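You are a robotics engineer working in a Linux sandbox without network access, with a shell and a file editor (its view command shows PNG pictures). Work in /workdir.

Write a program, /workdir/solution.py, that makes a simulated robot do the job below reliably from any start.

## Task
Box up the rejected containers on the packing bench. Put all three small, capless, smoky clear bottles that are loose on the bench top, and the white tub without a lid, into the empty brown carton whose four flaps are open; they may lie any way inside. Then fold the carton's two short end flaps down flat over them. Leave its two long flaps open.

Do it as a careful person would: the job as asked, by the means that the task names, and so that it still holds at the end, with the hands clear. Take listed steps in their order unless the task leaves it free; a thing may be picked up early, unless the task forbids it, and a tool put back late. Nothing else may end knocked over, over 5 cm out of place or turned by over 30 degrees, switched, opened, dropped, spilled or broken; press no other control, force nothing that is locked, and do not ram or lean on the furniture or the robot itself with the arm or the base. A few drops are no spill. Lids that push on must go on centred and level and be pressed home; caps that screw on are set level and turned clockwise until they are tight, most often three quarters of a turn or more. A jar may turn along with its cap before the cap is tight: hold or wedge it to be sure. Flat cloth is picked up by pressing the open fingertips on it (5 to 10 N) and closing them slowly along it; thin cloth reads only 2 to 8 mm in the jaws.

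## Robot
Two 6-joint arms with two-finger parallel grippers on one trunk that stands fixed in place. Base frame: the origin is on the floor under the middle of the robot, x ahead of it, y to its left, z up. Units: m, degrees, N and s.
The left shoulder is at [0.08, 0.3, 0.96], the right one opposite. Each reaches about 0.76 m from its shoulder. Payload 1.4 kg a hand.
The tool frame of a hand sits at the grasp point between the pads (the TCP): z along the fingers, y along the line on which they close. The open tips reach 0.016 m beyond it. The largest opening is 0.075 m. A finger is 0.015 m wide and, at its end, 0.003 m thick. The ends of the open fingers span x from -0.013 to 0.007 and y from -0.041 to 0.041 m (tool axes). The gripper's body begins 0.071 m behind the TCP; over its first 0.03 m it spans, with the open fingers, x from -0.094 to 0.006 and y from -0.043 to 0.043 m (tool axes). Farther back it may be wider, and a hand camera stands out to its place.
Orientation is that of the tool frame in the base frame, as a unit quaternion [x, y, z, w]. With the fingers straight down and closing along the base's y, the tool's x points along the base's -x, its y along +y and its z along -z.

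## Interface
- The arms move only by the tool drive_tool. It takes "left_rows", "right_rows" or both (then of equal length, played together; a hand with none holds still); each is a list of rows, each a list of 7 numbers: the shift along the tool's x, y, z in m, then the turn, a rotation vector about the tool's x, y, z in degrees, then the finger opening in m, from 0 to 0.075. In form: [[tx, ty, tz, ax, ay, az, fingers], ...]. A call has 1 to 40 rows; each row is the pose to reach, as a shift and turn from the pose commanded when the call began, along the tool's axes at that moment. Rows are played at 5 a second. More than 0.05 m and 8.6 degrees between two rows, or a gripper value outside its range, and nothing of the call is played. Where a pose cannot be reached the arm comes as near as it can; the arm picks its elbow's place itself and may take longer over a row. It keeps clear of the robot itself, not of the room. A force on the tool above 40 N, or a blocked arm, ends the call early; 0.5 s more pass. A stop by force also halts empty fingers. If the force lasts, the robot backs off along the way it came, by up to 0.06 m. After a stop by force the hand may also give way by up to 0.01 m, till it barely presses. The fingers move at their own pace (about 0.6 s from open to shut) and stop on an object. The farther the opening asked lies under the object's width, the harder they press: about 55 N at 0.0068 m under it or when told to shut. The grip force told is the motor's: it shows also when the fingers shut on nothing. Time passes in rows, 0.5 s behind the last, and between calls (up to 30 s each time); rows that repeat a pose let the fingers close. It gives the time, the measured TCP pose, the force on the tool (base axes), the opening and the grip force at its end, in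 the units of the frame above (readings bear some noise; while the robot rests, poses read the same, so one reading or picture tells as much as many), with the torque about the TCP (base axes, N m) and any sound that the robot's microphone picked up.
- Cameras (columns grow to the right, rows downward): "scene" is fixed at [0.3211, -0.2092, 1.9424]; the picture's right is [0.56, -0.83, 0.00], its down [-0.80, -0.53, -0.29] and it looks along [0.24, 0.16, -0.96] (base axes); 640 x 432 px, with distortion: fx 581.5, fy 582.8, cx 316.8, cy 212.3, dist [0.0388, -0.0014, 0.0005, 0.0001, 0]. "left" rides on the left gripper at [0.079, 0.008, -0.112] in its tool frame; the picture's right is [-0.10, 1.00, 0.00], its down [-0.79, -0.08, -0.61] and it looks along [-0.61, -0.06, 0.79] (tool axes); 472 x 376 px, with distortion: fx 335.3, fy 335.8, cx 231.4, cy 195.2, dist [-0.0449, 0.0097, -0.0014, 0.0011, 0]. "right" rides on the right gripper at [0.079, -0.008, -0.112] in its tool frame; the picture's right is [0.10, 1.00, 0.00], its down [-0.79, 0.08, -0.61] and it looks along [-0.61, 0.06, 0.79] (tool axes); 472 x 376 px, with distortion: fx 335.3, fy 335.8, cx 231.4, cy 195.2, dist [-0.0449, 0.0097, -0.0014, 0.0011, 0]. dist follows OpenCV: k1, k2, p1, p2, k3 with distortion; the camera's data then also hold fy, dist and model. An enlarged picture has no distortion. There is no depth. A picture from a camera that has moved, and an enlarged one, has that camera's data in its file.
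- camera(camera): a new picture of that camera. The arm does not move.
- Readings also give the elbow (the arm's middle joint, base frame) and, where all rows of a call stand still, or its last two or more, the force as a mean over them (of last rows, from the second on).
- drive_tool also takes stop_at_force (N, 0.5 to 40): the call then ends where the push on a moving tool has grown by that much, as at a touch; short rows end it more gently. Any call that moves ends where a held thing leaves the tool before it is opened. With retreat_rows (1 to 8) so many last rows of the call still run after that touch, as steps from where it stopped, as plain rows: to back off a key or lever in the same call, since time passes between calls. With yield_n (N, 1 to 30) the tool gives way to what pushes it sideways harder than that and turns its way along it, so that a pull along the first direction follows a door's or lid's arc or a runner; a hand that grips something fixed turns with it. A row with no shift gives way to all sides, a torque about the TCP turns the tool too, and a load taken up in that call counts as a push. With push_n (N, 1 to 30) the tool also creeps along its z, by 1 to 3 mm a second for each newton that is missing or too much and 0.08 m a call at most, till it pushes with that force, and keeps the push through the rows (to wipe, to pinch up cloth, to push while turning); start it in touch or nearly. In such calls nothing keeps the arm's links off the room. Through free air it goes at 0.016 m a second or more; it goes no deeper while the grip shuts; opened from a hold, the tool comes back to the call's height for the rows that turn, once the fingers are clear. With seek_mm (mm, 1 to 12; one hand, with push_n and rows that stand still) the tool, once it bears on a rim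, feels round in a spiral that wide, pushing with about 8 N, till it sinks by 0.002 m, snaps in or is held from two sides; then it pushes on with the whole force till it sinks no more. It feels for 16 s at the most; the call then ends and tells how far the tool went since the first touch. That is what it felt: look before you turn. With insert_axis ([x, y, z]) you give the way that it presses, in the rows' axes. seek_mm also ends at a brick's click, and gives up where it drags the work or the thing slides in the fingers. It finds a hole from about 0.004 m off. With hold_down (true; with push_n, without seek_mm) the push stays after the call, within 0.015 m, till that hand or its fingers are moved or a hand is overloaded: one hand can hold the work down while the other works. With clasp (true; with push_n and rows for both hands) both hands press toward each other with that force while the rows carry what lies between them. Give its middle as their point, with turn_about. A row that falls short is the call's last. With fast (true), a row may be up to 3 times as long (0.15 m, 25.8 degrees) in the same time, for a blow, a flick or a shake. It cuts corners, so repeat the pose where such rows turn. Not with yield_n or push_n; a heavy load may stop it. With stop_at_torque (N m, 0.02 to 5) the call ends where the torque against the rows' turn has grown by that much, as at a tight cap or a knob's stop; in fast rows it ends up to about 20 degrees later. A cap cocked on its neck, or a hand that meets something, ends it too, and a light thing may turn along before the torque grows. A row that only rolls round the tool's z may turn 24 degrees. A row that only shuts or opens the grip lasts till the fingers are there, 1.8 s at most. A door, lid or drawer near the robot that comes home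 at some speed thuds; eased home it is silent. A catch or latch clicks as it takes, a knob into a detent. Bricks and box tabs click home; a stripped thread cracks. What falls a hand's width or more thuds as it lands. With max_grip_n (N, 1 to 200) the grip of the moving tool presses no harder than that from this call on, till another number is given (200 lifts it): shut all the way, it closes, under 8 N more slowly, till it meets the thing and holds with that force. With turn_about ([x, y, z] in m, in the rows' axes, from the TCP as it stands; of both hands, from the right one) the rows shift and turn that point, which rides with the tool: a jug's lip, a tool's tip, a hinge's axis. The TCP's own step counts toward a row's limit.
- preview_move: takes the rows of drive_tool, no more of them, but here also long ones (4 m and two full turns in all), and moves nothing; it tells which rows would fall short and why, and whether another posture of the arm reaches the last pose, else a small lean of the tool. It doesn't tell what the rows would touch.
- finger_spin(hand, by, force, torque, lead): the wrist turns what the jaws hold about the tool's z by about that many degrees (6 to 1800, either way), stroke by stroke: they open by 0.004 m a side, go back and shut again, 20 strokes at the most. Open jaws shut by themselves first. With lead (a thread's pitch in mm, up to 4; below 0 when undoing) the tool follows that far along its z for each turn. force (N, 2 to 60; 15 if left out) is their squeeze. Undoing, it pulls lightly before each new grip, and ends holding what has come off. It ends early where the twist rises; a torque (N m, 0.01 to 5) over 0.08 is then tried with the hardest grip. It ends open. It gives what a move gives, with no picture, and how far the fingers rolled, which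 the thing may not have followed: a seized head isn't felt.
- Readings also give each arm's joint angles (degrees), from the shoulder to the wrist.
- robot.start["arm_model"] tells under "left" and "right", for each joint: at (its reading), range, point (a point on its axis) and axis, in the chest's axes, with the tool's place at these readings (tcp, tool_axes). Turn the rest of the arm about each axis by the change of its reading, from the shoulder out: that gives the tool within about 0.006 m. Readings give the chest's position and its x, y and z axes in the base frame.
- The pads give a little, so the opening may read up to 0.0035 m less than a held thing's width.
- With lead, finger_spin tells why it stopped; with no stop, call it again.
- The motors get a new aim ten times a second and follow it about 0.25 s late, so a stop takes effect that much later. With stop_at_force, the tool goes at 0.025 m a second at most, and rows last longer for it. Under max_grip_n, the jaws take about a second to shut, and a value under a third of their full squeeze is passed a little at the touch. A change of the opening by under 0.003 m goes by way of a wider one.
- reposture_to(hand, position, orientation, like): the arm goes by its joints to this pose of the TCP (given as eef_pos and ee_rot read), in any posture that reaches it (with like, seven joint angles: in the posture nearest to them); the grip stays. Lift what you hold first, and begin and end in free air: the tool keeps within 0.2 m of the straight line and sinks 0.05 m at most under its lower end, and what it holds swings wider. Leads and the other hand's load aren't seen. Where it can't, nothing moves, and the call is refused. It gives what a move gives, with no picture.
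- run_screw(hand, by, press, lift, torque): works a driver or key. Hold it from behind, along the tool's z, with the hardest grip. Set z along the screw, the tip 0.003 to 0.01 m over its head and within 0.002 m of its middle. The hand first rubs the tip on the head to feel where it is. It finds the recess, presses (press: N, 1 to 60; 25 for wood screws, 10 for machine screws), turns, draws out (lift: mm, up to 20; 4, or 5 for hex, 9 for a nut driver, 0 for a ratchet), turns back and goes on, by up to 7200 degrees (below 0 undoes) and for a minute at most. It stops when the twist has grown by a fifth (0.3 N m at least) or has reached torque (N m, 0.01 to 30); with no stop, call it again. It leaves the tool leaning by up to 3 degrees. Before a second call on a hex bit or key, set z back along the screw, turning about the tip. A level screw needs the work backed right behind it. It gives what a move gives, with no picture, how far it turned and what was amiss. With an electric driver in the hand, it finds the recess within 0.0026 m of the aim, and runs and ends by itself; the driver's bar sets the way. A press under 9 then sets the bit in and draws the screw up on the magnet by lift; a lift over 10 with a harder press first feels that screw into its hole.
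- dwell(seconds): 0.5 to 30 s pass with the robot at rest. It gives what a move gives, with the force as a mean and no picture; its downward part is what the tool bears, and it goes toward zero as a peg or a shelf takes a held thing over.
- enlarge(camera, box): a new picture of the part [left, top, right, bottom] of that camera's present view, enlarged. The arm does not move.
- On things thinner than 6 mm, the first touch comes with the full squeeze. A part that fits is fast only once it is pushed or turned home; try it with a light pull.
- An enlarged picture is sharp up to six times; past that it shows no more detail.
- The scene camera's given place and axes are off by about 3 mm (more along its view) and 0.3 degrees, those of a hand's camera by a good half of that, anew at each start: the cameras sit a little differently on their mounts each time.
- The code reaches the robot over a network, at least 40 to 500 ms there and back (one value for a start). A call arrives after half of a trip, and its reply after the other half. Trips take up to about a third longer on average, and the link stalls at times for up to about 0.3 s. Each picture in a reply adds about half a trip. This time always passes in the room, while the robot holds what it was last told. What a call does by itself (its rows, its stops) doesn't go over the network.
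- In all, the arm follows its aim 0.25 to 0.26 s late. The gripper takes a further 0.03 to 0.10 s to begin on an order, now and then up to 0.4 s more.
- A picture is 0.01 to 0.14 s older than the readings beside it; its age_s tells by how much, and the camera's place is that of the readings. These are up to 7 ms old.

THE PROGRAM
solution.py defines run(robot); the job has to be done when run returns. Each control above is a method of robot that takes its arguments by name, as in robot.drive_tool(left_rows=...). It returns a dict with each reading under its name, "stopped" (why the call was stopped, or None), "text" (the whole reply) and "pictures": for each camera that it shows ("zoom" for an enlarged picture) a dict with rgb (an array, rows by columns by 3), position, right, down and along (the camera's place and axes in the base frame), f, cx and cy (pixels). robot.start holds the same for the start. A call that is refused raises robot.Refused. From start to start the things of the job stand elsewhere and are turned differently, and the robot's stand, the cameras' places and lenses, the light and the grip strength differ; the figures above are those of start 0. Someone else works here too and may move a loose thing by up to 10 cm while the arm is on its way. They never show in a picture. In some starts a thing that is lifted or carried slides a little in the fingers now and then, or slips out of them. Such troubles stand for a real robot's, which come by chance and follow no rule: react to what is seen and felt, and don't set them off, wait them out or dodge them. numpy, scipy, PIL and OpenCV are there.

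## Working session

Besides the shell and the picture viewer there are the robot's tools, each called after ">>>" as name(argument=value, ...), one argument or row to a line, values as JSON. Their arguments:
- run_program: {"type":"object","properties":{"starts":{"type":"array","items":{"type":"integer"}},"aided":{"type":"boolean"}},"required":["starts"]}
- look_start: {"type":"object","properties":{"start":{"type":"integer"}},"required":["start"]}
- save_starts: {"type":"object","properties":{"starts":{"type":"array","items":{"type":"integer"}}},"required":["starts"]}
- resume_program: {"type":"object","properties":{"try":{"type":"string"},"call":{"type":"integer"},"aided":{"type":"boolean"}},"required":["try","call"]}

Start 0 reads:
t: 0.0
left_eef_pos: [0.3997, 0.3, 0.8851]
left_ee_rot: [0.003, 1.0, 0.004, 0.005]
left_contact_force: [-0.6, 0.4, -0.4]
left_moment: [-0.01, -0.01, 0.03]
left_opening: 0.0749
left_finger_force: 0.0
left_joint angles: [0.2, 26.7, 0.0, 93.2, 59.5, 90.4, -0.3]
left_elbow: [0.1988, 0.3, 1.1961]
right_eef_pos: [0.306, -0.2998, 0.8841]
right_ee_rot: [-0.003, 1.0, -0.002, 0.001]
right_contact_force: [0.4, 0.3, 0.1]
right_moment: [0.0, -0.01, 0.0]
right_opening: 0.0749
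right_finger_force: 0.1
right_joint angles: [0.2, 8.0, 0.0, 118.4, 53.5, 90.2, -0.2]
right_elbow: [0.117, -0.2998, 1.2211]
chest position: [0.0, -0.0002, 0.96]
chest axes: [[1.0, 0.0, 0.0], [0.0, 1.0, 0.0], [0.0, 0.0, 1.0]]
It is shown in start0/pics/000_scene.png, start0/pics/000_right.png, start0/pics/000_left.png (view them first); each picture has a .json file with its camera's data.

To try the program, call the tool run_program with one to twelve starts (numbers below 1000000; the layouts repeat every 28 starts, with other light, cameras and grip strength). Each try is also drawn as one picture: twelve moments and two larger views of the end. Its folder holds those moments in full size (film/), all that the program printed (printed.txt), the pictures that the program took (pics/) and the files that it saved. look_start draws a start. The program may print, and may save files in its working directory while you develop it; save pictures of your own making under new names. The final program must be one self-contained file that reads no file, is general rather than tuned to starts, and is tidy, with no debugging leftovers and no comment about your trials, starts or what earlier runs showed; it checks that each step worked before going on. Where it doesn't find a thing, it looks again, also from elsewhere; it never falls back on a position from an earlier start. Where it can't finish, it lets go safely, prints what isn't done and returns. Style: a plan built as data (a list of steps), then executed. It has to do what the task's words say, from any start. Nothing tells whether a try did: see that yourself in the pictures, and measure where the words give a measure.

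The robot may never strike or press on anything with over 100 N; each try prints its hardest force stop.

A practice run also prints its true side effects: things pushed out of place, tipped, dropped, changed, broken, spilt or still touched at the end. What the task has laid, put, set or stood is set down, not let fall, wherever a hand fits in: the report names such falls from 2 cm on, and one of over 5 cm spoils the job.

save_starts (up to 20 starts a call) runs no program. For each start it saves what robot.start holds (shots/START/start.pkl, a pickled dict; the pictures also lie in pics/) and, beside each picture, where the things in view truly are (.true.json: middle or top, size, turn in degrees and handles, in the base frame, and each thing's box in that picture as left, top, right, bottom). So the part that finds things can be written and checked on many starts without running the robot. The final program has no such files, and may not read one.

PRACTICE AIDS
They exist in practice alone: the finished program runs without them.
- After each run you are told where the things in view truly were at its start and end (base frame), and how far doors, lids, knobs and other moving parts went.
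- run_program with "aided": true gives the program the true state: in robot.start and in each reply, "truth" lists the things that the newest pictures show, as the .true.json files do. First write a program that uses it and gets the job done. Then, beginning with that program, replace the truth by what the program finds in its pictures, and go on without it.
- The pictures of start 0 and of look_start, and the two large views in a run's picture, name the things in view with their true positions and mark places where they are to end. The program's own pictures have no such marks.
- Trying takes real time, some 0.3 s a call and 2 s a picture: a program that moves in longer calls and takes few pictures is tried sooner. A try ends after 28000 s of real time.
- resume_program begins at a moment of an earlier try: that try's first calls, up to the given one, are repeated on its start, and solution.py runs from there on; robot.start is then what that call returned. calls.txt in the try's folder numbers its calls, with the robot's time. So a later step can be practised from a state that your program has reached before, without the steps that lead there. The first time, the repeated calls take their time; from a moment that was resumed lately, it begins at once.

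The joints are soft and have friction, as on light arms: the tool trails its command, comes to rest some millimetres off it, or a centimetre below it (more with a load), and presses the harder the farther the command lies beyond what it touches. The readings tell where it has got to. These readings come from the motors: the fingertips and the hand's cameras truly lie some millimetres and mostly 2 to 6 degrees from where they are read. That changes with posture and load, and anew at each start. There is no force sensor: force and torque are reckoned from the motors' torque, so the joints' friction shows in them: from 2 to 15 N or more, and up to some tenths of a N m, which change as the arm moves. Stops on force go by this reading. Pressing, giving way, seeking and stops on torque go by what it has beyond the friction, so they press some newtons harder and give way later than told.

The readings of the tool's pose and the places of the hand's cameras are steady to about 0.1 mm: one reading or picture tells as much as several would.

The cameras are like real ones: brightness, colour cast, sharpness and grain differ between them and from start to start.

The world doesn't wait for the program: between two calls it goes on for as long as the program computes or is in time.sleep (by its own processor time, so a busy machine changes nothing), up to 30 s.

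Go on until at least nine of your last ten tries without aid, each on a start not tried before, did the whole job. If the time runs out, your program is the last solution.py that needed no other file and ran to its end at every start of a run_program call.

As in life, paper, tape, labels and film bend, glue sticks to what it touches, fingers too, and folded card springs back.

```bash
cd /workdir; ls -laR . | head -50; cat start0/pics/*.json; nproc; free -g; python -c "import cv2, scipy, numpy, sys; print(cv2.__version__, scipy.__version__, numpy.__version__, sys.version)"; pip list 2>/dev/null
```

```text
.:
total 16
drwxr-xr-x  4 agent agent 4096 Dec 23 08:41 .
drwxr-xr-x 22 root  root  4096 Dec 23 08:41 ..
drwxr-xr-x  2 agent agent 4096 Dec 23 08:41 pics
drwxr-xr-x  3 agent agent 4096 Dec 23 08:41 start0

./pics:
total 8
drwxr-xr-x 2 agent agent 4096 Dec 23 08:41 .
drwxr-xr-x 4 agent agent 4096 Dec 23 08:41 ..

./start0:
total 12
drwxr-xr-x 3 agent agent 4096 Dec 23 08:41 .
drwxr-xr-x 4 agent agent 4096 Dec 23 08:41 ..
drwxr-xr-x 2 agent agent 4096 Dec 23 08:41 pics

./start0/pics:
total 836
drwxr-xr-x 2 agent agent   4096 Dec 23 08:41 .
drwxr-xr-x 3 agent agent   4096 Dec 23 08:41 ..
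-rw-r--r-- 1 agent agent    276 Jan  1  1970 000_left.json
-rw-r--r-- 1 agent agent 220252 Jan  1  1970 000_left.png
-rw-r--r-- 1 agent agent    276 Jan  1  1970 000_right.json
-rw-r--r-- 1 agent agent 241863 Jan  1  1970 000_right.png
-rw-r--r-- 1 agent agent    277 Jan  1  1970 000_scene.json
-rw-r--r-- 1 agent agent 366133 Jan  1  1970 000_scene.png
{"position": [0.3191, 0.3082, 0.9964], "right": [0.105, 0.9944, 0.0061], "down": [0.7781, -0.086, 0.6222], "along": [0.6193, -0.0606, -0.7828], "f": 335.3, "cx": 231.4, "cy": 195.2, "fy": 335.8, "dist": [-0.0449, 0.0097, -0.0014, 0.0011, 0], "model": "radial", "age_s": 0.037}{"position": [0.2274, -0.3081, 0.9963], "right": [-0.1053, 0.9944, -0.006], "down": [0.7833, 0.0866, 0.6155], "along": [0.6126, 0.06, -0.7882], "f": 335.3, "cx": 231.4, "cy": 195.2, "fy": 335.8, "dist": [-0.0449, 0.0097, -0.0014, 0.0011, 0], "model": "radial", "age_s": 0.024}{"position": [0.3211, -0.2092, 1.9424], "right": [0.5558, -0.8313, 0.0], "down": [-0.7967, -0.5327, -0.2855], "along": [0.2374, 0.1587, -0.9584], "f": 581.5, "cx": 316.8, "cy": 212.3, "fy": 582.8, "dist": [0.0388, -0.0014, 0.0005, 0.0001, 0], "model": "radial", "age_s": 0.051}2
               total        used        free      shared  buff/cache   available
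Mem:               3           0           3           0           0           3
Swap:              0           0           0
4.12.0 1.16.1 2.3.5 3.13.15 (main, Aug  5 2026, 12:25:43) [GCC 15.3.0]
```

View /workdir/start0/pics/000_scene.png

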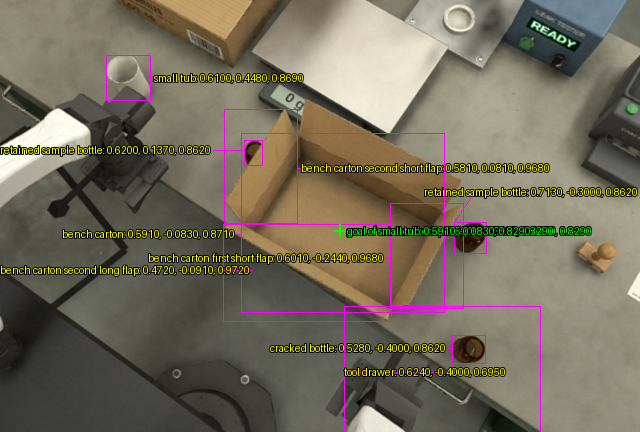

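View /workdir/start0/pics/000_right.png

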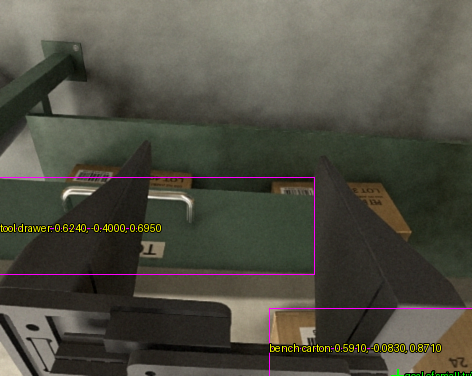

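View /workdir/start0/pics/000_left.png

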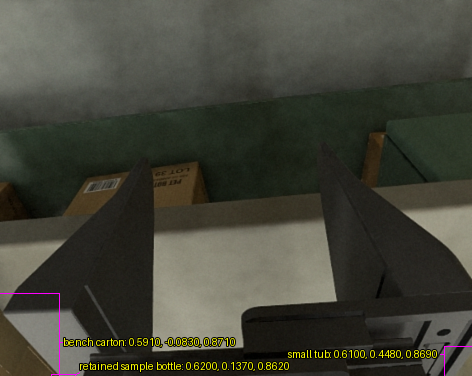

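>>> save_starts(
  starts=[0,1,2,3,4,5,6,7,8,9,10,11,12,13,14,15,16,17,18,19],
)

```text
shots/0: start.pkl, pics/000_scene.true.json, pics/000_right.true.json, pics/000_left.true.json
shots/1: start.pkl, pics/000_scene.true.json, pics/000_right.true.json, pics/000_left.true.json
shots/2: start.pkl, pics/000_scene.true.json, pics/000_right.true.json, pics/000_left.true.json
shots/3: start.pkl, pics/000_scene.true.json, pics/000_right.true.json, pics/000_left.true.json
shots/4: start.pkl, pics/000_scene.true.json, pics/000_right.true.json, pics/000_left.true.json
shots/5: start.pkl, pics/000_scene.true.json, pics/000_right.true.json, pics/000_left.true.json
shots/6: start.pkl, pics/000_scene.true.json, pics/000_right.true.json, pics/000_left.true.json
shots/7: start.pkl, pics/000_scene.true.json, pics/000_right.true.json, pics/000_left.true.json
shots/8: start.pkl, pics/000_scene.true.json, pics/000_right.true.json, pics/000_left.true.json
shots/9: start.pkl, pics/000_scene.true.json, pics/000_right.true.json, pics/000_left.true.json
shots/10: start.pkl, pics/000_scene.true.json, pics/000_right.true.json, pics/000_left.true.json
shots/11: start.pkl, pics/000_scene.true.json, pics/000_right.true.json, pics/000_left.true.json
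shots/12: start.pkl, pics/000_scene.true.json, pics/000_right.true.json, pics/000_left.true.json
shots/13: start.pkl, pics/000_scene.true.json, pics/000_right.true.json, pics/000_left.true.json
shots/14: start.pkl, pics/000_scene.true.json, pics/000_right.true.json, pics/000_left.true.json
shots/15: start.pkl, pics/000_scene.true.json, pics/000_right.true.json, pics/000_left.true.json
shots/16: start.pkl, pics/000_scene.true.json, pics/000_right.true.json, pics/000_left.true.json
shots/17: start.pkl, pics/000_scene.true.json, pics/000_right.true.json, pics/000_left.true.json
shots/18: start.pkl, pics/000_scene.true.json, pics/000_right.true.json, pics/000_left.true.json
shots/19: start.pkl, pics/000_scene.true.json, pics/000_right.true.json, pics/000_left.true.json
```

>>> save_starts(
  starts=[20,21,22,23,24,25,26,27,28,29,30,31,32,33,34,35,36,37,38,39],
)

```text
shots/20: start.pkl, pics/000_scene.true.json, pics/000_right.true.json, pics/000_left.true.json
shots/21: start.pkl, pics/000_scene.true.json, pics/000_right.true.json, pics/000_left.true.json
shots/22: start.pkl, pics/000_scene.true.json, pics/000_right.true.json, pics/000_left.true.json
shots/23: start.pkl, pics/000_scene.true.json, pics/000_right.true.json, pics/000_left.true.json
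shots/24: start.pkl, pics/000_scene.true.json, pics/000_right.true.json, pics/000_left.true.json
shots/25: start.pkl, pics/000_scene.true.json, pics/000_right.true.json, pics/000_left.true.json
shots/26: start.pkl, pics/000_scene.true.json, pics/000_right.true.json, pics/000_left.true.json
shots/27: start.pkl, pics/000_scene.true.json, pics/000_right.true.json, pics/000_left.true.json
shots/28: start.pkl, pics/000_scene.true.json, pics/000_right.true.json, pics/000_left.true.json
shots/29: start.pkl, pics/000_scene.true.json, pics/000_right.true.json, pics/000_left.true.json
shots/30: start.pkl, pics/000_scene.true.json, pics/000_right.true.json, pics/000_left.true.json
shots/31: start.pkl, pics/000_scene.true.json, pics/000_right.true.json, pics/000_left.true.json
shots/32: start.pkl, pics/000_scene.true.json, pics/000_right.true.json, pics/000_left.true.json
shots/33: start.pkl, pics/000_scene.true.json, pics/000_right.true.json, pics/000_left.true.json
shots/34: start.pkl, pics/000_scene.true.json, pics/000_right.true.json, pics/000_left.true.json
shots/35: start.pkl, pics/000_scene.true.json, pics/000_right.true.json, pics/000_left.true.json
shots/36: start.pkl, pics/000_scene.true.json, pics/000_right.true.json, pics/000_left.true.json
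shots/37: start.pkl, pics/000_scene.true.json, pics/000_right.true.json, pics/000_left.true.json
shots/38: start.pkl, pics/000_scene.true.json, pics/000_right.true.json, pics/000_left.true.json
shots/39: start.pkl, pics/000_scene.true.json, pics/000_right.true.json, pics/000_left.true.json
```

```bash
cd /workdir; ls shots/0 shots/0/pics; cat shots/0/pics/000_scene.true.json; python - <<'E'
import pickle, numpy as np
s=pickle.load(open('shots/0/start.pkl','rb'))
for k,v in s.items():
    if k=='pictures':
        for c,p in v.items(): print(c,{a:(b if a!='rgb' else b.shape) for a,b in p.items()})
    else: print(k,':',v)
E
```

```text
shots/0:
pics
start.pkl

shots/0/pics:
000_left.json
000_left.png
000_left.true.json
000_right.json
000_right.png
000_right.true.json
000_scene.json
000_scene.png
000_scene.true.json
{"time_s": 0.0, "things": [{"name": "retained sample bottle", "centre": [0.713, -0.3, 0.862], "size": [0.047, 0.045, 0.085], "yaw": 84.0, "tilt": 0, "foot_top_z": [0.82, 0.905], "box": [454, 222, 486, 253]}, {"name": "bench carton", "centre": [0.591, -0.083, 0.871], "size": [0.31, 0.21, 0.103], "yaw": -86.0, "tilt": 0, "foot_top_z": [0.82, 0.922], "box": [241, 133, 444, 312]}, {"name": "retained sample bottle", "centre": [0.62, 0.137, 0.862], "size": [0.047, 0.045, 0.085], "yaw": 33.0, "tilt": 0, "foot_top_z": [0.82, 0.905], "box": [244, 140, 262, 165]}, {"name": "cracked bottle", "centre": [0.528, -0.4, 0.862], "size": [0.047, 0.045, 0.085], "yaw": 168.0, "tilt": 0, "foot_top_z": [0.82, 0.905], "box": [452, 335, 485, 363]}, {"name": "small tub", "centre": [0.61, 0.448, 0.869], "size": [0.062, 0.062, 0.097], "yaw": 75.0, "tilt": 0, "foot_top_z": [0.82, 0.917], "box": [106, 55, 150, 100]}, {"name": "bench carton first short flap", "centre": [0.601, -0.244, 0.968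], "handles": [[0.602, -0.252, 1.011]], "moves": "turns", "axis": [1.0, 0.06, 0.0], "pivot": [0.601, -0.236, 0.92], "now": 100.0, "shut_open": [0.0, 115.0], "box": [390, 203, 463, 308]}, {"name": "bench carton second short flap", "centre": [0.581, 0.081, 0.968], "handles": [[0.58, 0.091, 1.01]], "moves": "turns", "axis": [-1.0, -0.06, 0.0], "pivot": [0.581, 0.07, 0.92], "now": 103.0, "shut_open": [0.0, 115.0], "box": [224, 109, 297, 223]}, {"name": "bench carton second long flap", "centre": [0.472, -0.091, 0.972], "handles": [[0.457, -0.091, 1.014]], "moves": "turns", "axis": [0.06, -1.0, 0.0], "pivot": [0.488, -0.089, 0.925], "now": 109.0, "shut_open": [0.0, 115.0], "box": [223, 224, 391, 321]}, {"name": "tool drawer", "centre": [0.624, -0.4, 0.695], "handles": [[0.457, -0.4, 0.705]], "moves": "slides", "axis": [-1.0, 0.0, 0.0], "now": 0.0, "shut_open": [0.0, 0.36], "box": [344, 306, 540, 436]}]}stopped : None
text : t: 0.0
left_eef_pos: [0.3997, 0.3, 0.8851]
left_ee_rot: [0.003, 1.0, 0.004, 0.005]
left_contact_force: [-0.6, 0.4, -0.4]
left_moment: [-0.01, -0.01, 0.03]
left_opening: 0.0749
left_finger_force: 0.0
left_joint angles: [0.2, 26.7, 0.0, 93.2, 59.5, 90.4, -0.3]
left_elbow: [0.1988, 0.3, 1.1961]
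right_eef_pos: [0.306, -0.2998, 0.8841]
right_ee_rot: [-0.003, 1.0, -0.002, 0.001]
right_contact_force: [0.4, 0.3, 0.1]
right_moment: [0.0, -0.01, 0.0]
right_opening: 0.0749
right_finger_force: 0.1
right_joint angles: [0.2, 8.0, 0.0, 118.4, 53.5, 90.2, -0.2]
right_elbow: [0.117, -0.2998, 1.2211]
chest position: [0.0, -0.0002, 0.96]
chest axes: [[1.0, 0.0, 0.0], [0.0, 1.0, 0.0], [0.0, 0.0, 1.0]]
t : 0.0
left_eef_pos : [0.3997, 0.3, 0.8851]
left_ee_rot : [0.003, 1.0, 0.004, 0.005]
left_contact_force : [-0.6, 0.4, -0.4]
left_moment : [-0.01, -0.01, 0.03]
left_opening : 0.0749
left_finger_force : 0.0
left_joint angles : [0.2, 26.7, 0.0, 93.2, 59.5, 90.4, -0.3]
left_elbow : [0.1988, 0.3, 1.1961]
right_eef_pos : [0.306, -0.2998, 0.8841]
right_ee_rot : [-0.003, 1.0, -0.002, 0.001]
right_contact_force : [0.4, 0.3, 0.1]
right_moment : [0.0, -0.01, 0.0]
right_opening : 0.0749
right_finger_force : 0.1
right_joint angles : [0.2, 8.0, 0.0, 118.4, 53.5, 90.2, -0.2]
right_elbow : [0.117, -0.2998, 1.2211]
chest position : [0.0, -0.0002, 0.96]
chest axes : [[1.0, 0.0, 0.0], [0.0, 1.0, 0.0], [0.0, 0.0, 1.0]]
scene {'position': array([ 0.3211, -0.2092,  1.9424]), 'right': array([ 0.5558, -0.8313,  0.    ]), 'down': array([-0.7967, -0.5327, -0.2855]), 'along': array([ 0.2374,  0.1587, -0.9584]), 'f': 581.5, 'cx': 316.8, 'cy': 212.3, 'fy': 582.8, 'dist': array([ 0.0388, -0.0014,  0.0005,  0.0001,  0.    ]), 'model': 'radial', 'age_s': 0.051, 'rgb': (432, 640, 3)}
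right {'position': array([ 0.2274, -0.3081,  0.9963]), 'right': array([-0.1053,  0.9944, -0.006 ]), 'down': array([0.7833, 0.0866, 0.6155]), 'along': array([ 0.6126,  0.06  , -0.7882]), 'f': 335.3, 'cx': 231.4, 'cy': 195.2, 'fy': 335.8, 'dist': array([-0.0449,  0.0097, -0.0014,  0.0011,  0.    ]), 'model': 'radial', 'age_s': 0.024, 'rgb': (376, 472, 3)}
left {'position': array([0.3191, 0.3082, 0.9964]), 'right': array([0.105 , 0.9944, 0.0061]), 'down': array([ 0.7781, -0.086 ,  0.6222]), 'along': array([ 0.6193, -0.0606, -0.7828]), 'f': 335.3, 'cx': 231.4, 'cy': 195.2, 'fy': 335.8, 'dist': array([-0.0449,  0.0097, -0.0014,  0.0011,  0.    ]), 'model': 'radial', 'age_s': 0.037, 'rgb': (376, 472, 3)}
arm_model : {'left': {'at': [0.19, 26.69, 0.0, 93.19, 59.48, 90.36, -0.26], 'range': [[-148.0, 173.0], [-88.0, 118.0], [0.0, 0.0], [2.0, 175.0], [-88.0, 88.0], [2.0, 178.0], [-118.0, 118.0]], 'point': [[0.06, 0.3, -0.0409], [0.08, 0.2999, 0.0], [0.08, 0.2999, 0.0], [0.1986, 0.2995, 0.2359], [0.4409, 0.2987, 0.1658], [0.4812, 0.2986, 0.0923], [0.4421, 0.299, 0.0565]], 'axis': [[0.0, 0.0, -1.0], [0.0033, 1.0, 0.0], [0.0, 0.0, 0.0], [0.0033, 1.0, 0.0], [0.0033, 1.0, 0.0], [0.9999, -0.0033, 0.0111], [-0.0111, -0.0062, 0.9999]], 'slides': [False, False, False, False, False, False, False], 'tcp': [0.3996, 0.3001, -0.0749], 'tool_axes': [[-0.9999, 0.0077, -0.0111], [0.0077, 1.0, 0.0063], [0.0111, 0.0062, -0.9999]]}, 'right': {'at': [0.24, 7.98, 0.0, 118.38, 53.5, 90.24, -0.18], 'range': [[-148.0, 173.0], [-88.0, 118.0], [0.0, 0.0], [2.0, 175.0], [-88.0, 88.0], [2.0, 178.0], [-118.0, 118.0]], 'point': [[0.06, -0.3, -0.0409], [0.08, -0.2999, 0.0], [0.08, -0.2999, 0.0], [0.1166, -0.2997, 0.2614], [0.3495, -0.2988, 0.1646], [0.3892, -0.2986, 0.0907], [0.3498, -0.2989, 0.0553]], 'axis': [[0.0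, 0.0, 1.0], [-0.0042, 1.0, 0.0], [0.0, 0.0, 0.0], [-0.0042, 1.0, 0.0], [-0.0042, 1.0, 0.0], [-1.0, -0.0042, -0.0026], [0.0026, -0.0042, -1.0]], 'slides': [False, False, False, False, False, False, False], 'tcp': [0.3061, -0.2998, -0.0759], 'tool_axes': [[-1.0, -0.0073, -0.0025], [-0.0073, 1.0, -0.0042], [0.0026, -0.0042, -1.0]]}}
```

```bash
cd /workdir; mkdir -p dev; cat > dev/mont.py <<'E'
import pickle, numpy as np, cv2, sys
def mont(ims, cols):
    h,w=ims[0].shape[:2]
    rows=(len(ims)+cols-1)//cols
    out=np.zeros((rows*h,cols*w,3),np.uint8)
    for i,im in enumerate(ims):
        out[i//cols*h:i//cols*h+im.shape[0], i%cols*w:i%cols*w+im.shape[1]]=im
    return out
if __name__=='__main__':
  for k in range(5):
    ims=[]
    for i in range(k*6,k*6+6):
        s=pickle.load(open(f'shots/{i}/start.pkl','rb'))
        im=s['pictures']['scene']['rgb'][:,:,::-1].copy()
        cv2.putText(im,str(i),(5,25),0,0.8,(0,255,255),2)
        ims.append(im)
    cv2.imwrite(f'dev/m{k}.png',mont(ims,3))
E
python dev/mont.py
```

```text
(no output)
```

View /workdir/dev/m0.png

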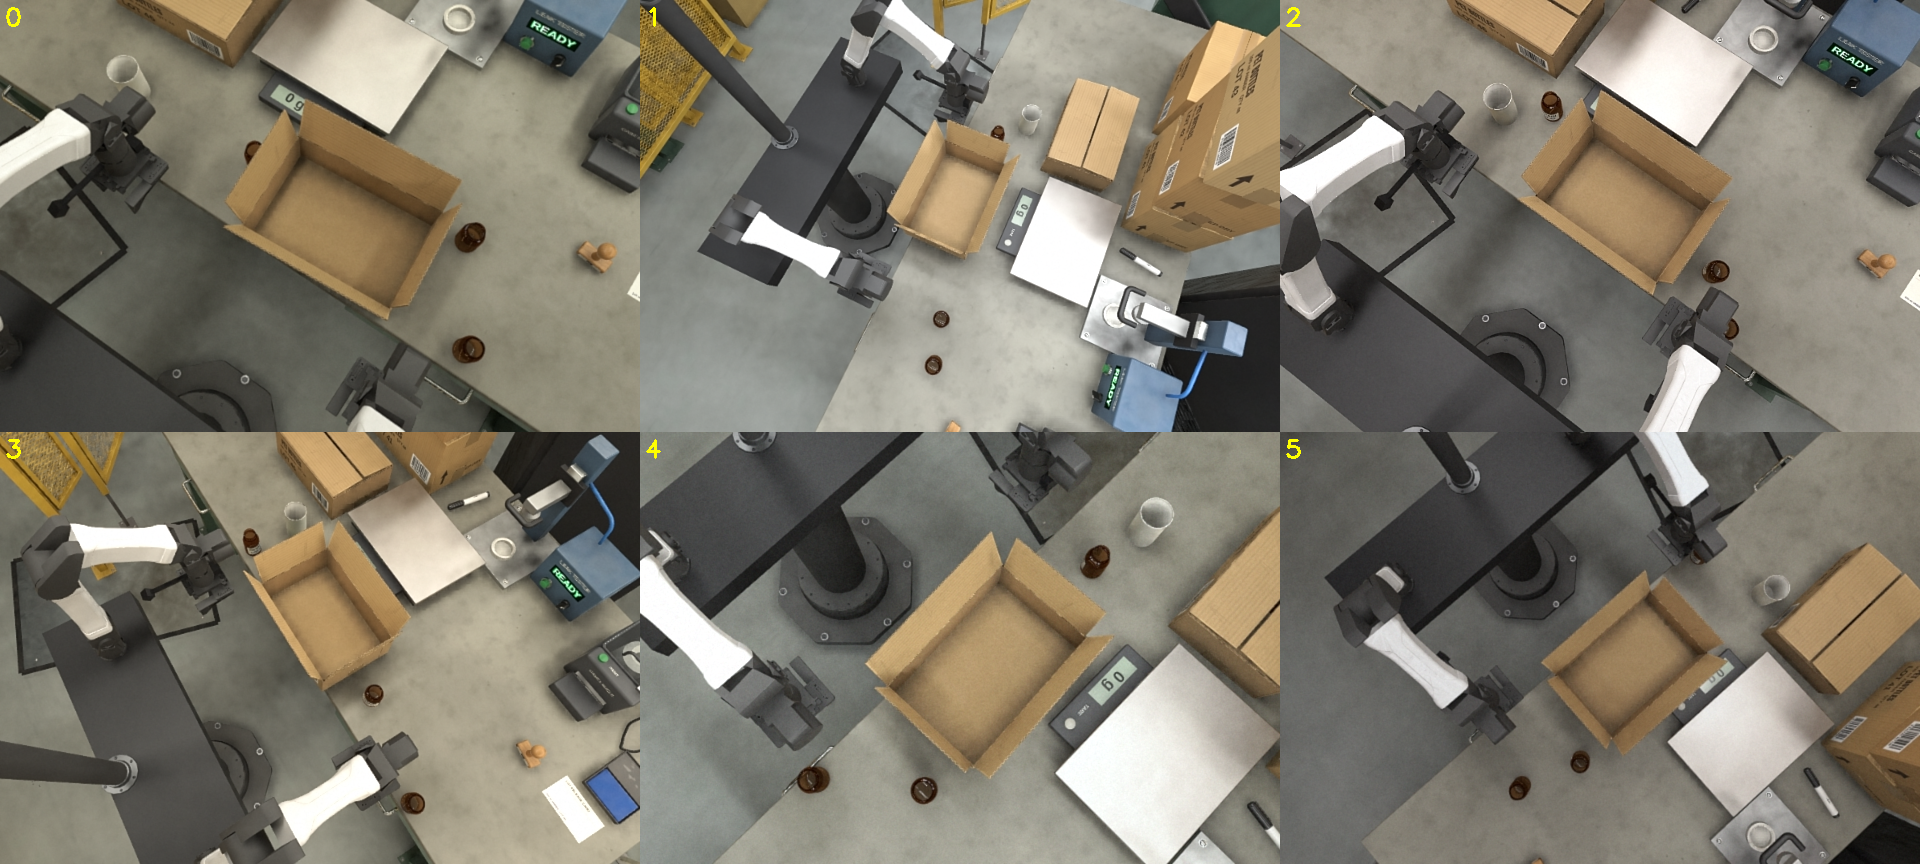

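View /workdir/dev/m1.png

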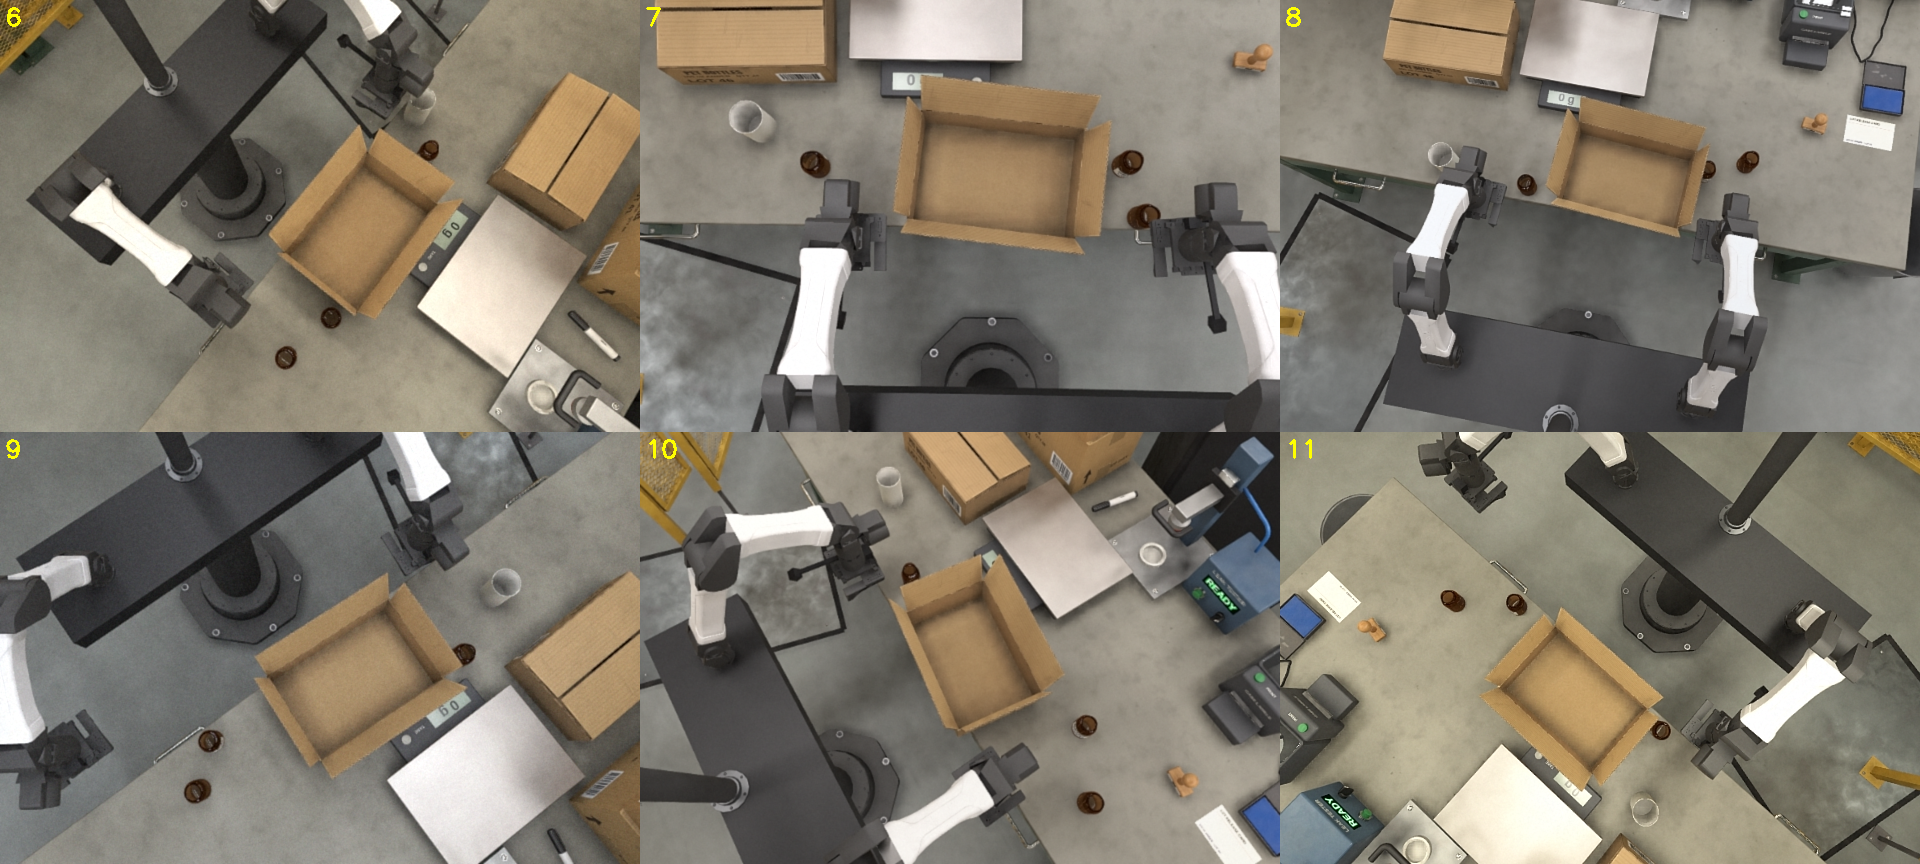

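```bash
cd /workdir; cat > dev/tab.py <<'E'
import pickle, numpy as np, json
for i in range(30):
    s=pickle.load(open(f'shots/{i}/start.pkl','rb'))
    th={}
    for c in ['scene','left','right']:
        for t in json.load(open(f'shots/{i}/pics/000_{c}.true.json'))['things']:
            th[(t['name'],tuple(t['centre']))]=t
    th=list(th.values())
    c=[t for t in th if t['name']=='bench carton'][0]
    b=[t['centre'][:2] for t in th if 'bottle' in t['name']]
    tub=[t['centre'][:2] for t in th if 'tub' in t['name']]
    fl={t['name'][13:].replace(' flap','').replace('first ','1').replace('second ','2'):t['now'] for t in th if 'flap' in t['name']}
    p=s['pictures']['scene']
    print(i,c['centre'][:2],c['yaw'],c['foot_top_z'],sorted(b,key=lambda a:a[1]),tub,list(fl.values()))
    print('     L',np.round(s['left_eef_pos'],2).tolist(),'R',np.round(s['right_eef_pos'],2).tolist(),'cam',np.round(p['position'],2).tolist(),p['f'], s['pictures']['left']['f'],s['pictures']['left']['rgb'].shape[:2], set(t['name'] for t in th if not any(k in t['name'] for k in ['bottle','tub','carton','drawer'])))
E
python dev/tab.py
```

```text
0 [0.591, -0.083] -86.0 [0.82, 0.922] [[0.528, -0.4], [0.713, -0.3], [0.62, 0.137]] [[0.61, 0.448]] [100.0, 103.0, 109.0]
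     L [0.4, 0.3, 0.89] R [0.31, -0.3, 0.88] cam [0.32, -0.21, 1.94] 581.5 335.3 (376, 472) set()
1 [0.558, 0.034] 90.0 [0.82, 0.922] [[0.705, -0.43], [0.673, -0.311], [0.595, 0.298]] [[0.671, 0.391]] [100.0, 103.0, 106.0, 109.0, 3.7]
     L [0.4, 0.3, 0.88] R [0.4, -0.3, 0.88] cam [0.72, -0.3, 1.97] 364.3 335.3 (376, 472) set()
2 [0.6, -0.05] -90.0 [0.82, 0.922] [[0.511, -0.376], [0.599, -0.298], [0.696, 0.215]] [[0.628, 0.306]] [100.0, 103.0, 109.0, 106.0, 3.7]
     L [0.4, 0.3, 0.88] R [0.4, -0.3, 0.88] cam [0.39, -0.14, 1.9] 476.9 335.3 (376, 472) set()
3 [0.573, 0.082] -90.0 [0.82, 0.922] [[0.507, -0.414], [0.57, -0.156], [0.52, 0.394]] [[0.662, 0.384]] [100.0, 103.0, 109.0, 106.0]
     L [0.31, 0.3, 0.88] R [0.4, -0.3, 0.88] cam [0.32, -0.29, 1.93] 431.8 335.3 (376, 472) set()
4 [0.632, -0.008] -87.0 [0.82, 0.922] [[0.555, -0.377], [0.71, -0.247], [0.634, 0.294]] [[0.655, 0.421]] [100.0, 103.0, 109.0]
     L [0.4, 0.3, 0.89] R [0.4, -0.3, 0.88] cam [0.73, -0.18, 1.94] 581.5 335.3 (376, 472) set()
5 [0.6, 0.0] -90.0 [0.82, 0.922] [[0.647, -0.408], [0.699, -0.254], [0.509, 0.331]] [[0.696, 0.387]] [100.0, 103.0, 109.0, 106.0]
     L [0.4, 0.3, 0.88] R [0.4, -0.3, 0.88] cam [0.57, -0.08, 2.0] 450.0 335.3 (376, 472) set()
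6 [0.6, 0.0] -90.0 [0.82, 0.922] [[0.64, -0.327], [0.666, -0.198], [0.61, 0.268]] [[0.522, 0.35]] [100.0, 103.0, 109.0, 106.0]
     L [0.4, 0.3, 0.88] R [0.4, -0.3, 0.88] cam [0.65, -0.24, 1.9] 443.7 335.3 (376, 472) set()
7 [0.573, 0.04] 84.0 [0.82, 0.922] [[0.503, -0.248], [0.606, -0.218], [0.596, 0.392]] [[0.673, 0.508]] [100.0, 103.0, 106.0, 109.0]
     L [0.4, 0.3, 0.89] R [0.4, -0.3, 0.89] cam [0.41, 0.11, 1.98] 581.5 335.3 (376, 472) {'scale tare button'}
8 [0.575, -0.051] -94.0 [0.82, 0.922] [[0.681, -0.356], [0.636, -0.251], [0.516, 0.201]] [[0.541, 0.421]] [100.0, 103.0, 109.0, 106.0]
     L [0.4, 0.3, 0.88] R [0.4, -0.3, 0.88] cam [0.22, -0.04, 2.34] 581.5 335.3 (376, 472) set()
9 [0.596, 0.013] 86.0 [0.82, 0.922] [[0.585, -0.392], [0.517, -0.311], [0.693, 0.241]] [[0.625, 0.398]] [100.0, 103.0, 106.0, 109.0]
     L [0.4, 0.3, 0.89] R [0.33, -0.53, 0.89] cam [0.65, -0.14, 2.03] 536.5 335.3 (376, 472) set()
10 [0.571, -0.029] 82.0 [0.82, 0.922] [[0.615, -0.447], [0.705, -0.307], [0.559, 0.238]] [[0.645, 0.492]] [100.0, 103.0, 106.0, 109.0]
     L [0.4, 0.3, 0.88] R [0.4, -0.3, 0.88] cam [0.36, -0.3, 1.98] 482.6 335.3 (376, 472) set()
11 [0.6, 0.0] -90.0 [0.82, 0.922] [[0.624, -0.411], [0.519, -0.28], [0.513, 0.217]] [[0.682, 0.305]] [100.0, 103.0, 109.0, 106.0]
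     L [0.4, 0.3, 0.89] R [0.32, -0.54, 0.89] cam [0.57, 0.06, 2.0] 441.2 335.3 (376, 472) set()
12 [0.604, -0.028] 95.0 [0.82, 0.922] [[0.625, -0.432], [0.597, -0.269], [0.57, 0.22]] [[0.511, 0.369]] [100.0, 103.0, 106.0, 109.0]
     L [0.4, 0.3, 0.88] R [0.4, -0.3, 0.88] cam [0.76, -0.1, 2.32] 581.5 335.3 (376, 472) set()
13 [0.65, 0.0] -90.0 [0.82, 0.922] [[0.612, -0.322], [0.717, -0.269], [0.761, 0.338]] [[0.629, 0.244]] [100.0, 103.0, 109.0]
     L [0.4, 0.3, 0.89] R [0.4, -0.3, 0.88] cam [0.51, 0.28, 1.89] 436.6 335.3 (376, 472) set()
14 [0.587, -0.025] 86.0 [0.82, 0.922] [[0.64, -0.433], [0.541, -0.321], [0.547, 0.187]] [[0.564, 0.428]] [100.0, 103.0, 106.0, 3.7]
     L [0.4, 0.3, 0.89] R [0.32, -0.55, 0.89] cam [0.29, 0.2, 2.02] 435.5 335.3 (376, 472) set()
15 [0.603, 0.024] 95.0 [0.82, 0.922] [[0.56, -0.498], [0.659, -0.298], [0.597, 0.272]] [[0.595, 0.358]] [100.0, 103.0, 106.0, 109.0]
     L [0.4, 0.3, 0.88] R [0.4, -0.3, 0.88] cam [0.41, -0.3, 2.33] 572.7 335.3 (376, 472) set()
16 [0.556, -0.133] 91.0 [0.82, 0.922] [[0.536, -0.488], [0.509, -0.406], [0.558, 0.297]] [[0.625, 0.45]] [100.0, 103.0, 3.7, 106.0]
     L [0.4, 0.3, 0.89] R [0.28, -0.58, 0.89] cam [0.29, 0.05, 2.09] 548.3 335.3 (376, 472) set()
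17 [0.6, 0.0] -90.0 [0.82, 0.922] [[0.525, -0.217], [0.674, -0.202], [0.64, 0.345]] [[0.572, 0.221]] [100.0, 103.0, 109.0, 106.0]
     L [0.4, 0.3, 0.89] R [0.4, -0.3, 0.89] cam [0.49, -0.17, 2.25] 581.5 335.3 (376, 472) set()
18 [0.596, -0.003] 94.0 [0.82, 0.922] [[0.637, -0.392], [0.557, -0.344], [0.661, 0.216]] [[0.607, 0.315]] [100.0, 103.0, 106.0, 109.0]
     L [0.4, 0.3, 0.89] R [0.32, -0.54, 0.89] cam [0.66, -0.01, 2.01] 581.5 335.3 (376, 472) set()
19 [0.65, 0.0] -90.0 [0.82, 0.922] [[0.679, -0.447], [0.718, -0.26], [0.654, 0.247]] [[0.585, 0.412]] [100.0, 103.0, 109.0]
     L [0.4, 0.3, 0.89] R [0.39, -0.3, 0.88] cam [0.63, 0.12, 2.01] 483.1 335.3 (376, 472) set()
20 [0.593, -0.029] 88.0 [0.82, 0.922] [[0.592, -0.401], [0.636, -0.318], [0.67, 0.183]] [[0.679, 0.28]] [100.0, 103.0, 106.0, 109.0]
     L [0.4, 0.3, 0.88] R [0.4, -0.3, 0.88] cam [0.27, -0.03, 1.89] 581.5 335.3 (376, 472) set()
21 [0.592, 0.042] 87.0 [0.82, 0.922] [[0.67, -0.356], [0.64, -0.2], [0.604, 0.282]] [[0.514, 0.465]] [100.0, 103.0, 106.0, 109.0]
     L [0.4, 0.3, 0.89] R [0.39, -0.3, 0.89] cam [0.28, 0.07, 1.98] 581.5 335.3 (376, 472) set()
22 [0.6, 0.0] -90.0 [0.82, 0.922] [[0.616, -0.423], [0.549, -0.259], [0.575, 0.296]] [[0.615, 0.389]] [100.0, 103.0, 109.0, 106.0]
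     L [0.4, 0.3, 0.88] R [0.4, -0.3, 0.88] cam [0.3, 0.01, 1.98] 581.5 335.3 (376, 472) set()
23 [0.65, 0.0] -90.0 [0.82, 0.922] [[0.673, -0.493], [0.726, -0.2], [0.686, 0.288]] [[0.687, 0.389]] [100.0, 103.0, 109.0]
     L [0.4, 0.3, 0.89] R [0.39, -0.3, 0.88] cam [0.55, -0.44, 1.95] 391.8 335.3 (376, 472) set()
24 [0.639, 0.041] 82.0 [0.82, 0.922] [[0.586, -0.423], [0.709, -0.279], [0.74, 0.355]] [[0.596, 0.318]] [100.0, 103.0, 106.0]
     L [0.4, 0.3, 0.89] R [0.39, -0.3, 0.88] cam [0.5, 0.31, 1.91] 444.6 335.3 (376, 472) set()
25 [0.6, 0.0] -90.0 [0.82, 0.922] [[0.636, -0.438], [0.56, -0.311], [0.703, 0.357]] [[0.691, 0.439]] [100.0, 103.0, 109.0, 106.0]
     L [0.4, 0.3, 0.89] R [0.33, -0.53, 0.89] cam [0.67, 0.13, 2.06] 417.6 335.3 (376, 472) set()
26 [0.629, -0.01] -86.0 [0.82, 0.922] [[0.57, -0.313], [0.738, -0.302], [0.71, 0.257]] [[0.73, 0.406]] [100.0, 103.0, 109.0]
     L [0.39, 0.3, 0.89] R [0.33, -0.53, 0.89] cam [0.68, -0.15, 2.06] 543.4 335.3 (376, 472) set()
27 [0.6, -0.05] -90.0 [0.82, 0.922] [[0.687, -0.343], [0.579, -0.251], [0.503, 0.186]] [[0.678, 0.262]] [100.0, 103.0, 109.0, 106.0, 3.7]
     L [0.4, 0.3, 0.89] R [0.4, -0.3, 0.88] cam [0.43, -0.27, 1.92] 581.5 335.3 (376, 472) set()
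28 [0.591, -0.083] -86.0 [0.82, 0.922] [[0.528, -0.4], [0.713, -0.3], [0.62, 0.137]] [[0.61, 0.448]] [100.0, 103.0, 109.0]
     L [0.4, 0.3, 0.89] R [0.31, -0.3, 0.88] cam [0.45, 0.11, 1.99] 418.6 335.3 (376, 472) set()
29 [0.558, 0.034] 90.0 [0.82, 0.922] [[0.705, -0.43], [0.673, -0.311], [0.595, 0.298]] [[0.671, 0.391]] [100.0, 103.0, 106.0, 109.0, 3.7]
     L [0.4, 0.3, 0.88] R [0.4, -0.3, 0.88] cam [0.3, -0.14, 2.0] 581.5 335.3 (376, 472) set()
```

```bash
cd /workdir; python - <<'E'
import json
for i in [1,2,14,16]:
    for c in ['scene','left','right']:
        for t in json.load(open(f'shots/{i}/pics/000_{c}.true.json'))['things']:
            if 'flap' in t['name'] and c=='scene' : print(i,c,t)
E
```

```text
1 scene {'name': 'bench carton first short flap', 'centre': [0.557, 0.196, 0.968], 'handles': [[0.557, 0.203, 1.011]], 'moves': 'turns', 'axis': [-1.0, -0.01, 0.0], 'pivot': [0.557, 0.187, 0.92], 'now': 100.0, 'shut_open': [0.0, 115.0], 'box': [306, 120, 370, 163]}
1 scene {'name': 'bench carton second short flap', 'centre': [0.559, -0.13, 0.968], 'handles': [[0.559, -0.14, 1.01]], 'moves': 'turns', 'axis': [1.0, 0.01, 0.0], 'pivot': [0.559, -0.119, 0.92], 'now': 103.0, 'shut_open': [0.0, 115.0], 'box': [254, 224, 324, 254]}
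1 scene {'name': 'bench carton first long flap', 'centre': [0.441, 0.033, 0.973], 'handles': [[0.429, 0.033, 1.016]], 'moves': 'turns', 'axis': [0.01, -1.0, 0.0], 'pivot': [0.455, 0.033, 0.925], 'now': 106.0, 'shut_open': [0.0, 115.0], 'box': [246, 120, 305, 224]}
1 scene {'name': 'bench carton second long flap', 'centre': [0.678, 0.035, 0.972], 'handles': [[0.692, 0.035, 1.014]], 'moves': 'turns', 'axis': [-0.01, 1.0, 0.0], 'pivot': [0.661, 0.035, 0.925], 'now': 109.0, 'shut_open': [0.0, 115.0], 'box': [326, 154, 380, 253]}
1 scene {'name': 'packed carton first long flap', 'centre': [0.817, 0.418, 0.928], 'handles': [[0.862, 0.42, 0.931]], 'moves': 'turns', 'axis': [0.03, -1.0, 0.0], 'pivot': [0.767, 0.416, 0.925], 'now': 3.7, 'shut_open': [0.0, 115.0], 'box': [408, 78, 468, 167]}
2 scene {'name': 'bench carton first short flap', 'centre': [0.6, -0.212, 0.968], 'handles': [[0.6, -0.219, 1.011]], 'moves': 'turns', 'axis': [1.0, 0.0, 0.0], 'pivot': [0.6, -0.203, 0.92], 'now': 100.0, 'shut_open': [0.0, 115.0], 'box': [378, 198, 450, 284]}
2 scene {'name': 'bench carton second short flap', 'centre': [0.6, 0.114, 0.968], 'handles': [[0.6, 0.124, 1.01]], 'moves': 'turns', 'axis': [-1.0, 0.0, 0.0], 'pivot': [0.6, 0.103, 0.92], 'now': 103.0, 'shut_open': [0.0, 115.0], 'box': [240, 98, 312, 195]}
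2 scene {'name': 'bench carton second long flap', 'centre': [0.48, -0.05, 0.972], 'handles': [[0.466, -0.05, 1.014]], 'moves': 'turns', 'axis': [0.0, -1.0, 0.0], 'pivot': [0.497, -0.05, 0.925], 'now': 109.0, 'shut_open': [0.0, 115.0], 'box': [237, 195, 377, 296]}
2 scene {'name': 'bench carton first long flap', 'centre': [0.717, -0.05, 0.973], 'handles': [[0.729, -0.05, 1.016]], 'moves': 'turns', 'axis': [0.0, 1.0, 0.0], 'pivot': [0.703, -0.05, 0.925], 'now': 106.0, 'shut_open': [0.0, 115.0], 'box': [313, 90, 453, 201]}
2 scene {'name': 'packed carton first long flap', 'centre': [0.817, 0.418, 0.928], 'handles': [[0.862, 0.42, 0.931]], 'moves': 'turns', 'axis': [0.03, -1.0, 0.0], 'pivot': [0.767, 0.416, 0.925], 'now': 3.7, 'shut_open': [0.0, 115.0], 'box': [170, -8, 298, 56]}
14 scene {'name': 'bench carton first short flap', 'centre': [0.597, 0.136, 0.968], 'handles': [[0.598, 0.144, 1.011]], 'moves': 'turns', 'axis': [-1.0, 0.06, 0.0], 'pivot': [0.597, 0.128, 0.92], 'now': 100.0, 'shut_open': [0.0, 115.0], 'box': [199, 221, 268, 277]}
14 scene {'name': 'bench carton second short flap', 'centre': [0.576, -0.189, 0.968], 'handles': [[0.576, -0.199, 1.01]], 'moves': 'turns', 'axis': [1.0, -0.06, 0.0], 'pivot': [0.577, -0.178, 0.92], 'now': 103.0, 'shut_open': [0.0, 115.0], 'box': [292, 125, 354, 191]}
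14 scene {'name': 'bench carton first long flap', 'centre': [0.47, -0.017, 0.973], 'handles': [[0.458, -0.017, 1.016]], 'moves': 'turns', 'axis': [-0.06, -1.0, 0.0], 'pivot': [0.484, -0.018, 0.925], 'now': 106.0, 'shut_open': [0.0, 115.0], 'box': [269, 186, 359, 278]}
14 scene {'name': 'packed carton first long flap', 'centre': [0.817, 0.418, 0.928], 'handles': [[0.862, 0.42, 0.931]], 'moves': 'turns', 'axis': [0.03, -1.0, 0.0], 'pivot': [0.767, 0.416, 0.925], 'now': 3.7, 'shut_open': [0.0, 115.0], 'box': [33, 228, 153, 353]}
16 scene {'name': 'bench carton first short flap', 'centre': [0.554, 0.029, 0.968], 'handles': [[0.554, 0.036, 1.011]], 'moves': 'turns', 'axis': [-1.0, -0.01, 0.0], 'pivot': [0.554, 0.02, 0.92], 'now': 100.0, 'shut_open': [0.0, 115.0], 'box': [241, 156, 297, 243]}
16 scene {'name': 'bench carton second short flap', 'centre': [0.558, -0.297, 0.968], 'handles': [[0.558, -0.307, 1.01]], 'moves': 'turns', 'axis': [1.0, 0.01, 0.0], 'pivot': [0.558, -0.286, 0.92], 'now': 103.0, 'shut_open': [0.0, 115.0], 'box': [375, 78, 439, 176]}
16 scene {'name': 'packed carton first long flap', 'centre': [0.817, 0.418, 0.928], 'handles': [[0.862, 0.42, 0.931]], 'moves': 'turns', 'axis': [0.03, -1.0, 0.0], 'pivot': [0.767, 0.416, 0.925], 'now': 3.7, 'shut_open': [0.0, 115.0], 'box': [-11, 129, 129, 240]}
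16 scene {'name': 'bench carton first long flap', 'centre': [0.439, -0.134, 0.973], 'handles': [[0.427, -0.134, 1.016]], 'moves': 'turns', 'axis': [0.01, -1.0, 0.0], 'pivot': [0.453, -0.134, 0.925], 'now': 106.0, 'shut_open': [0.0, 115.0], 'box': [297, 177, 438, 251]}
```

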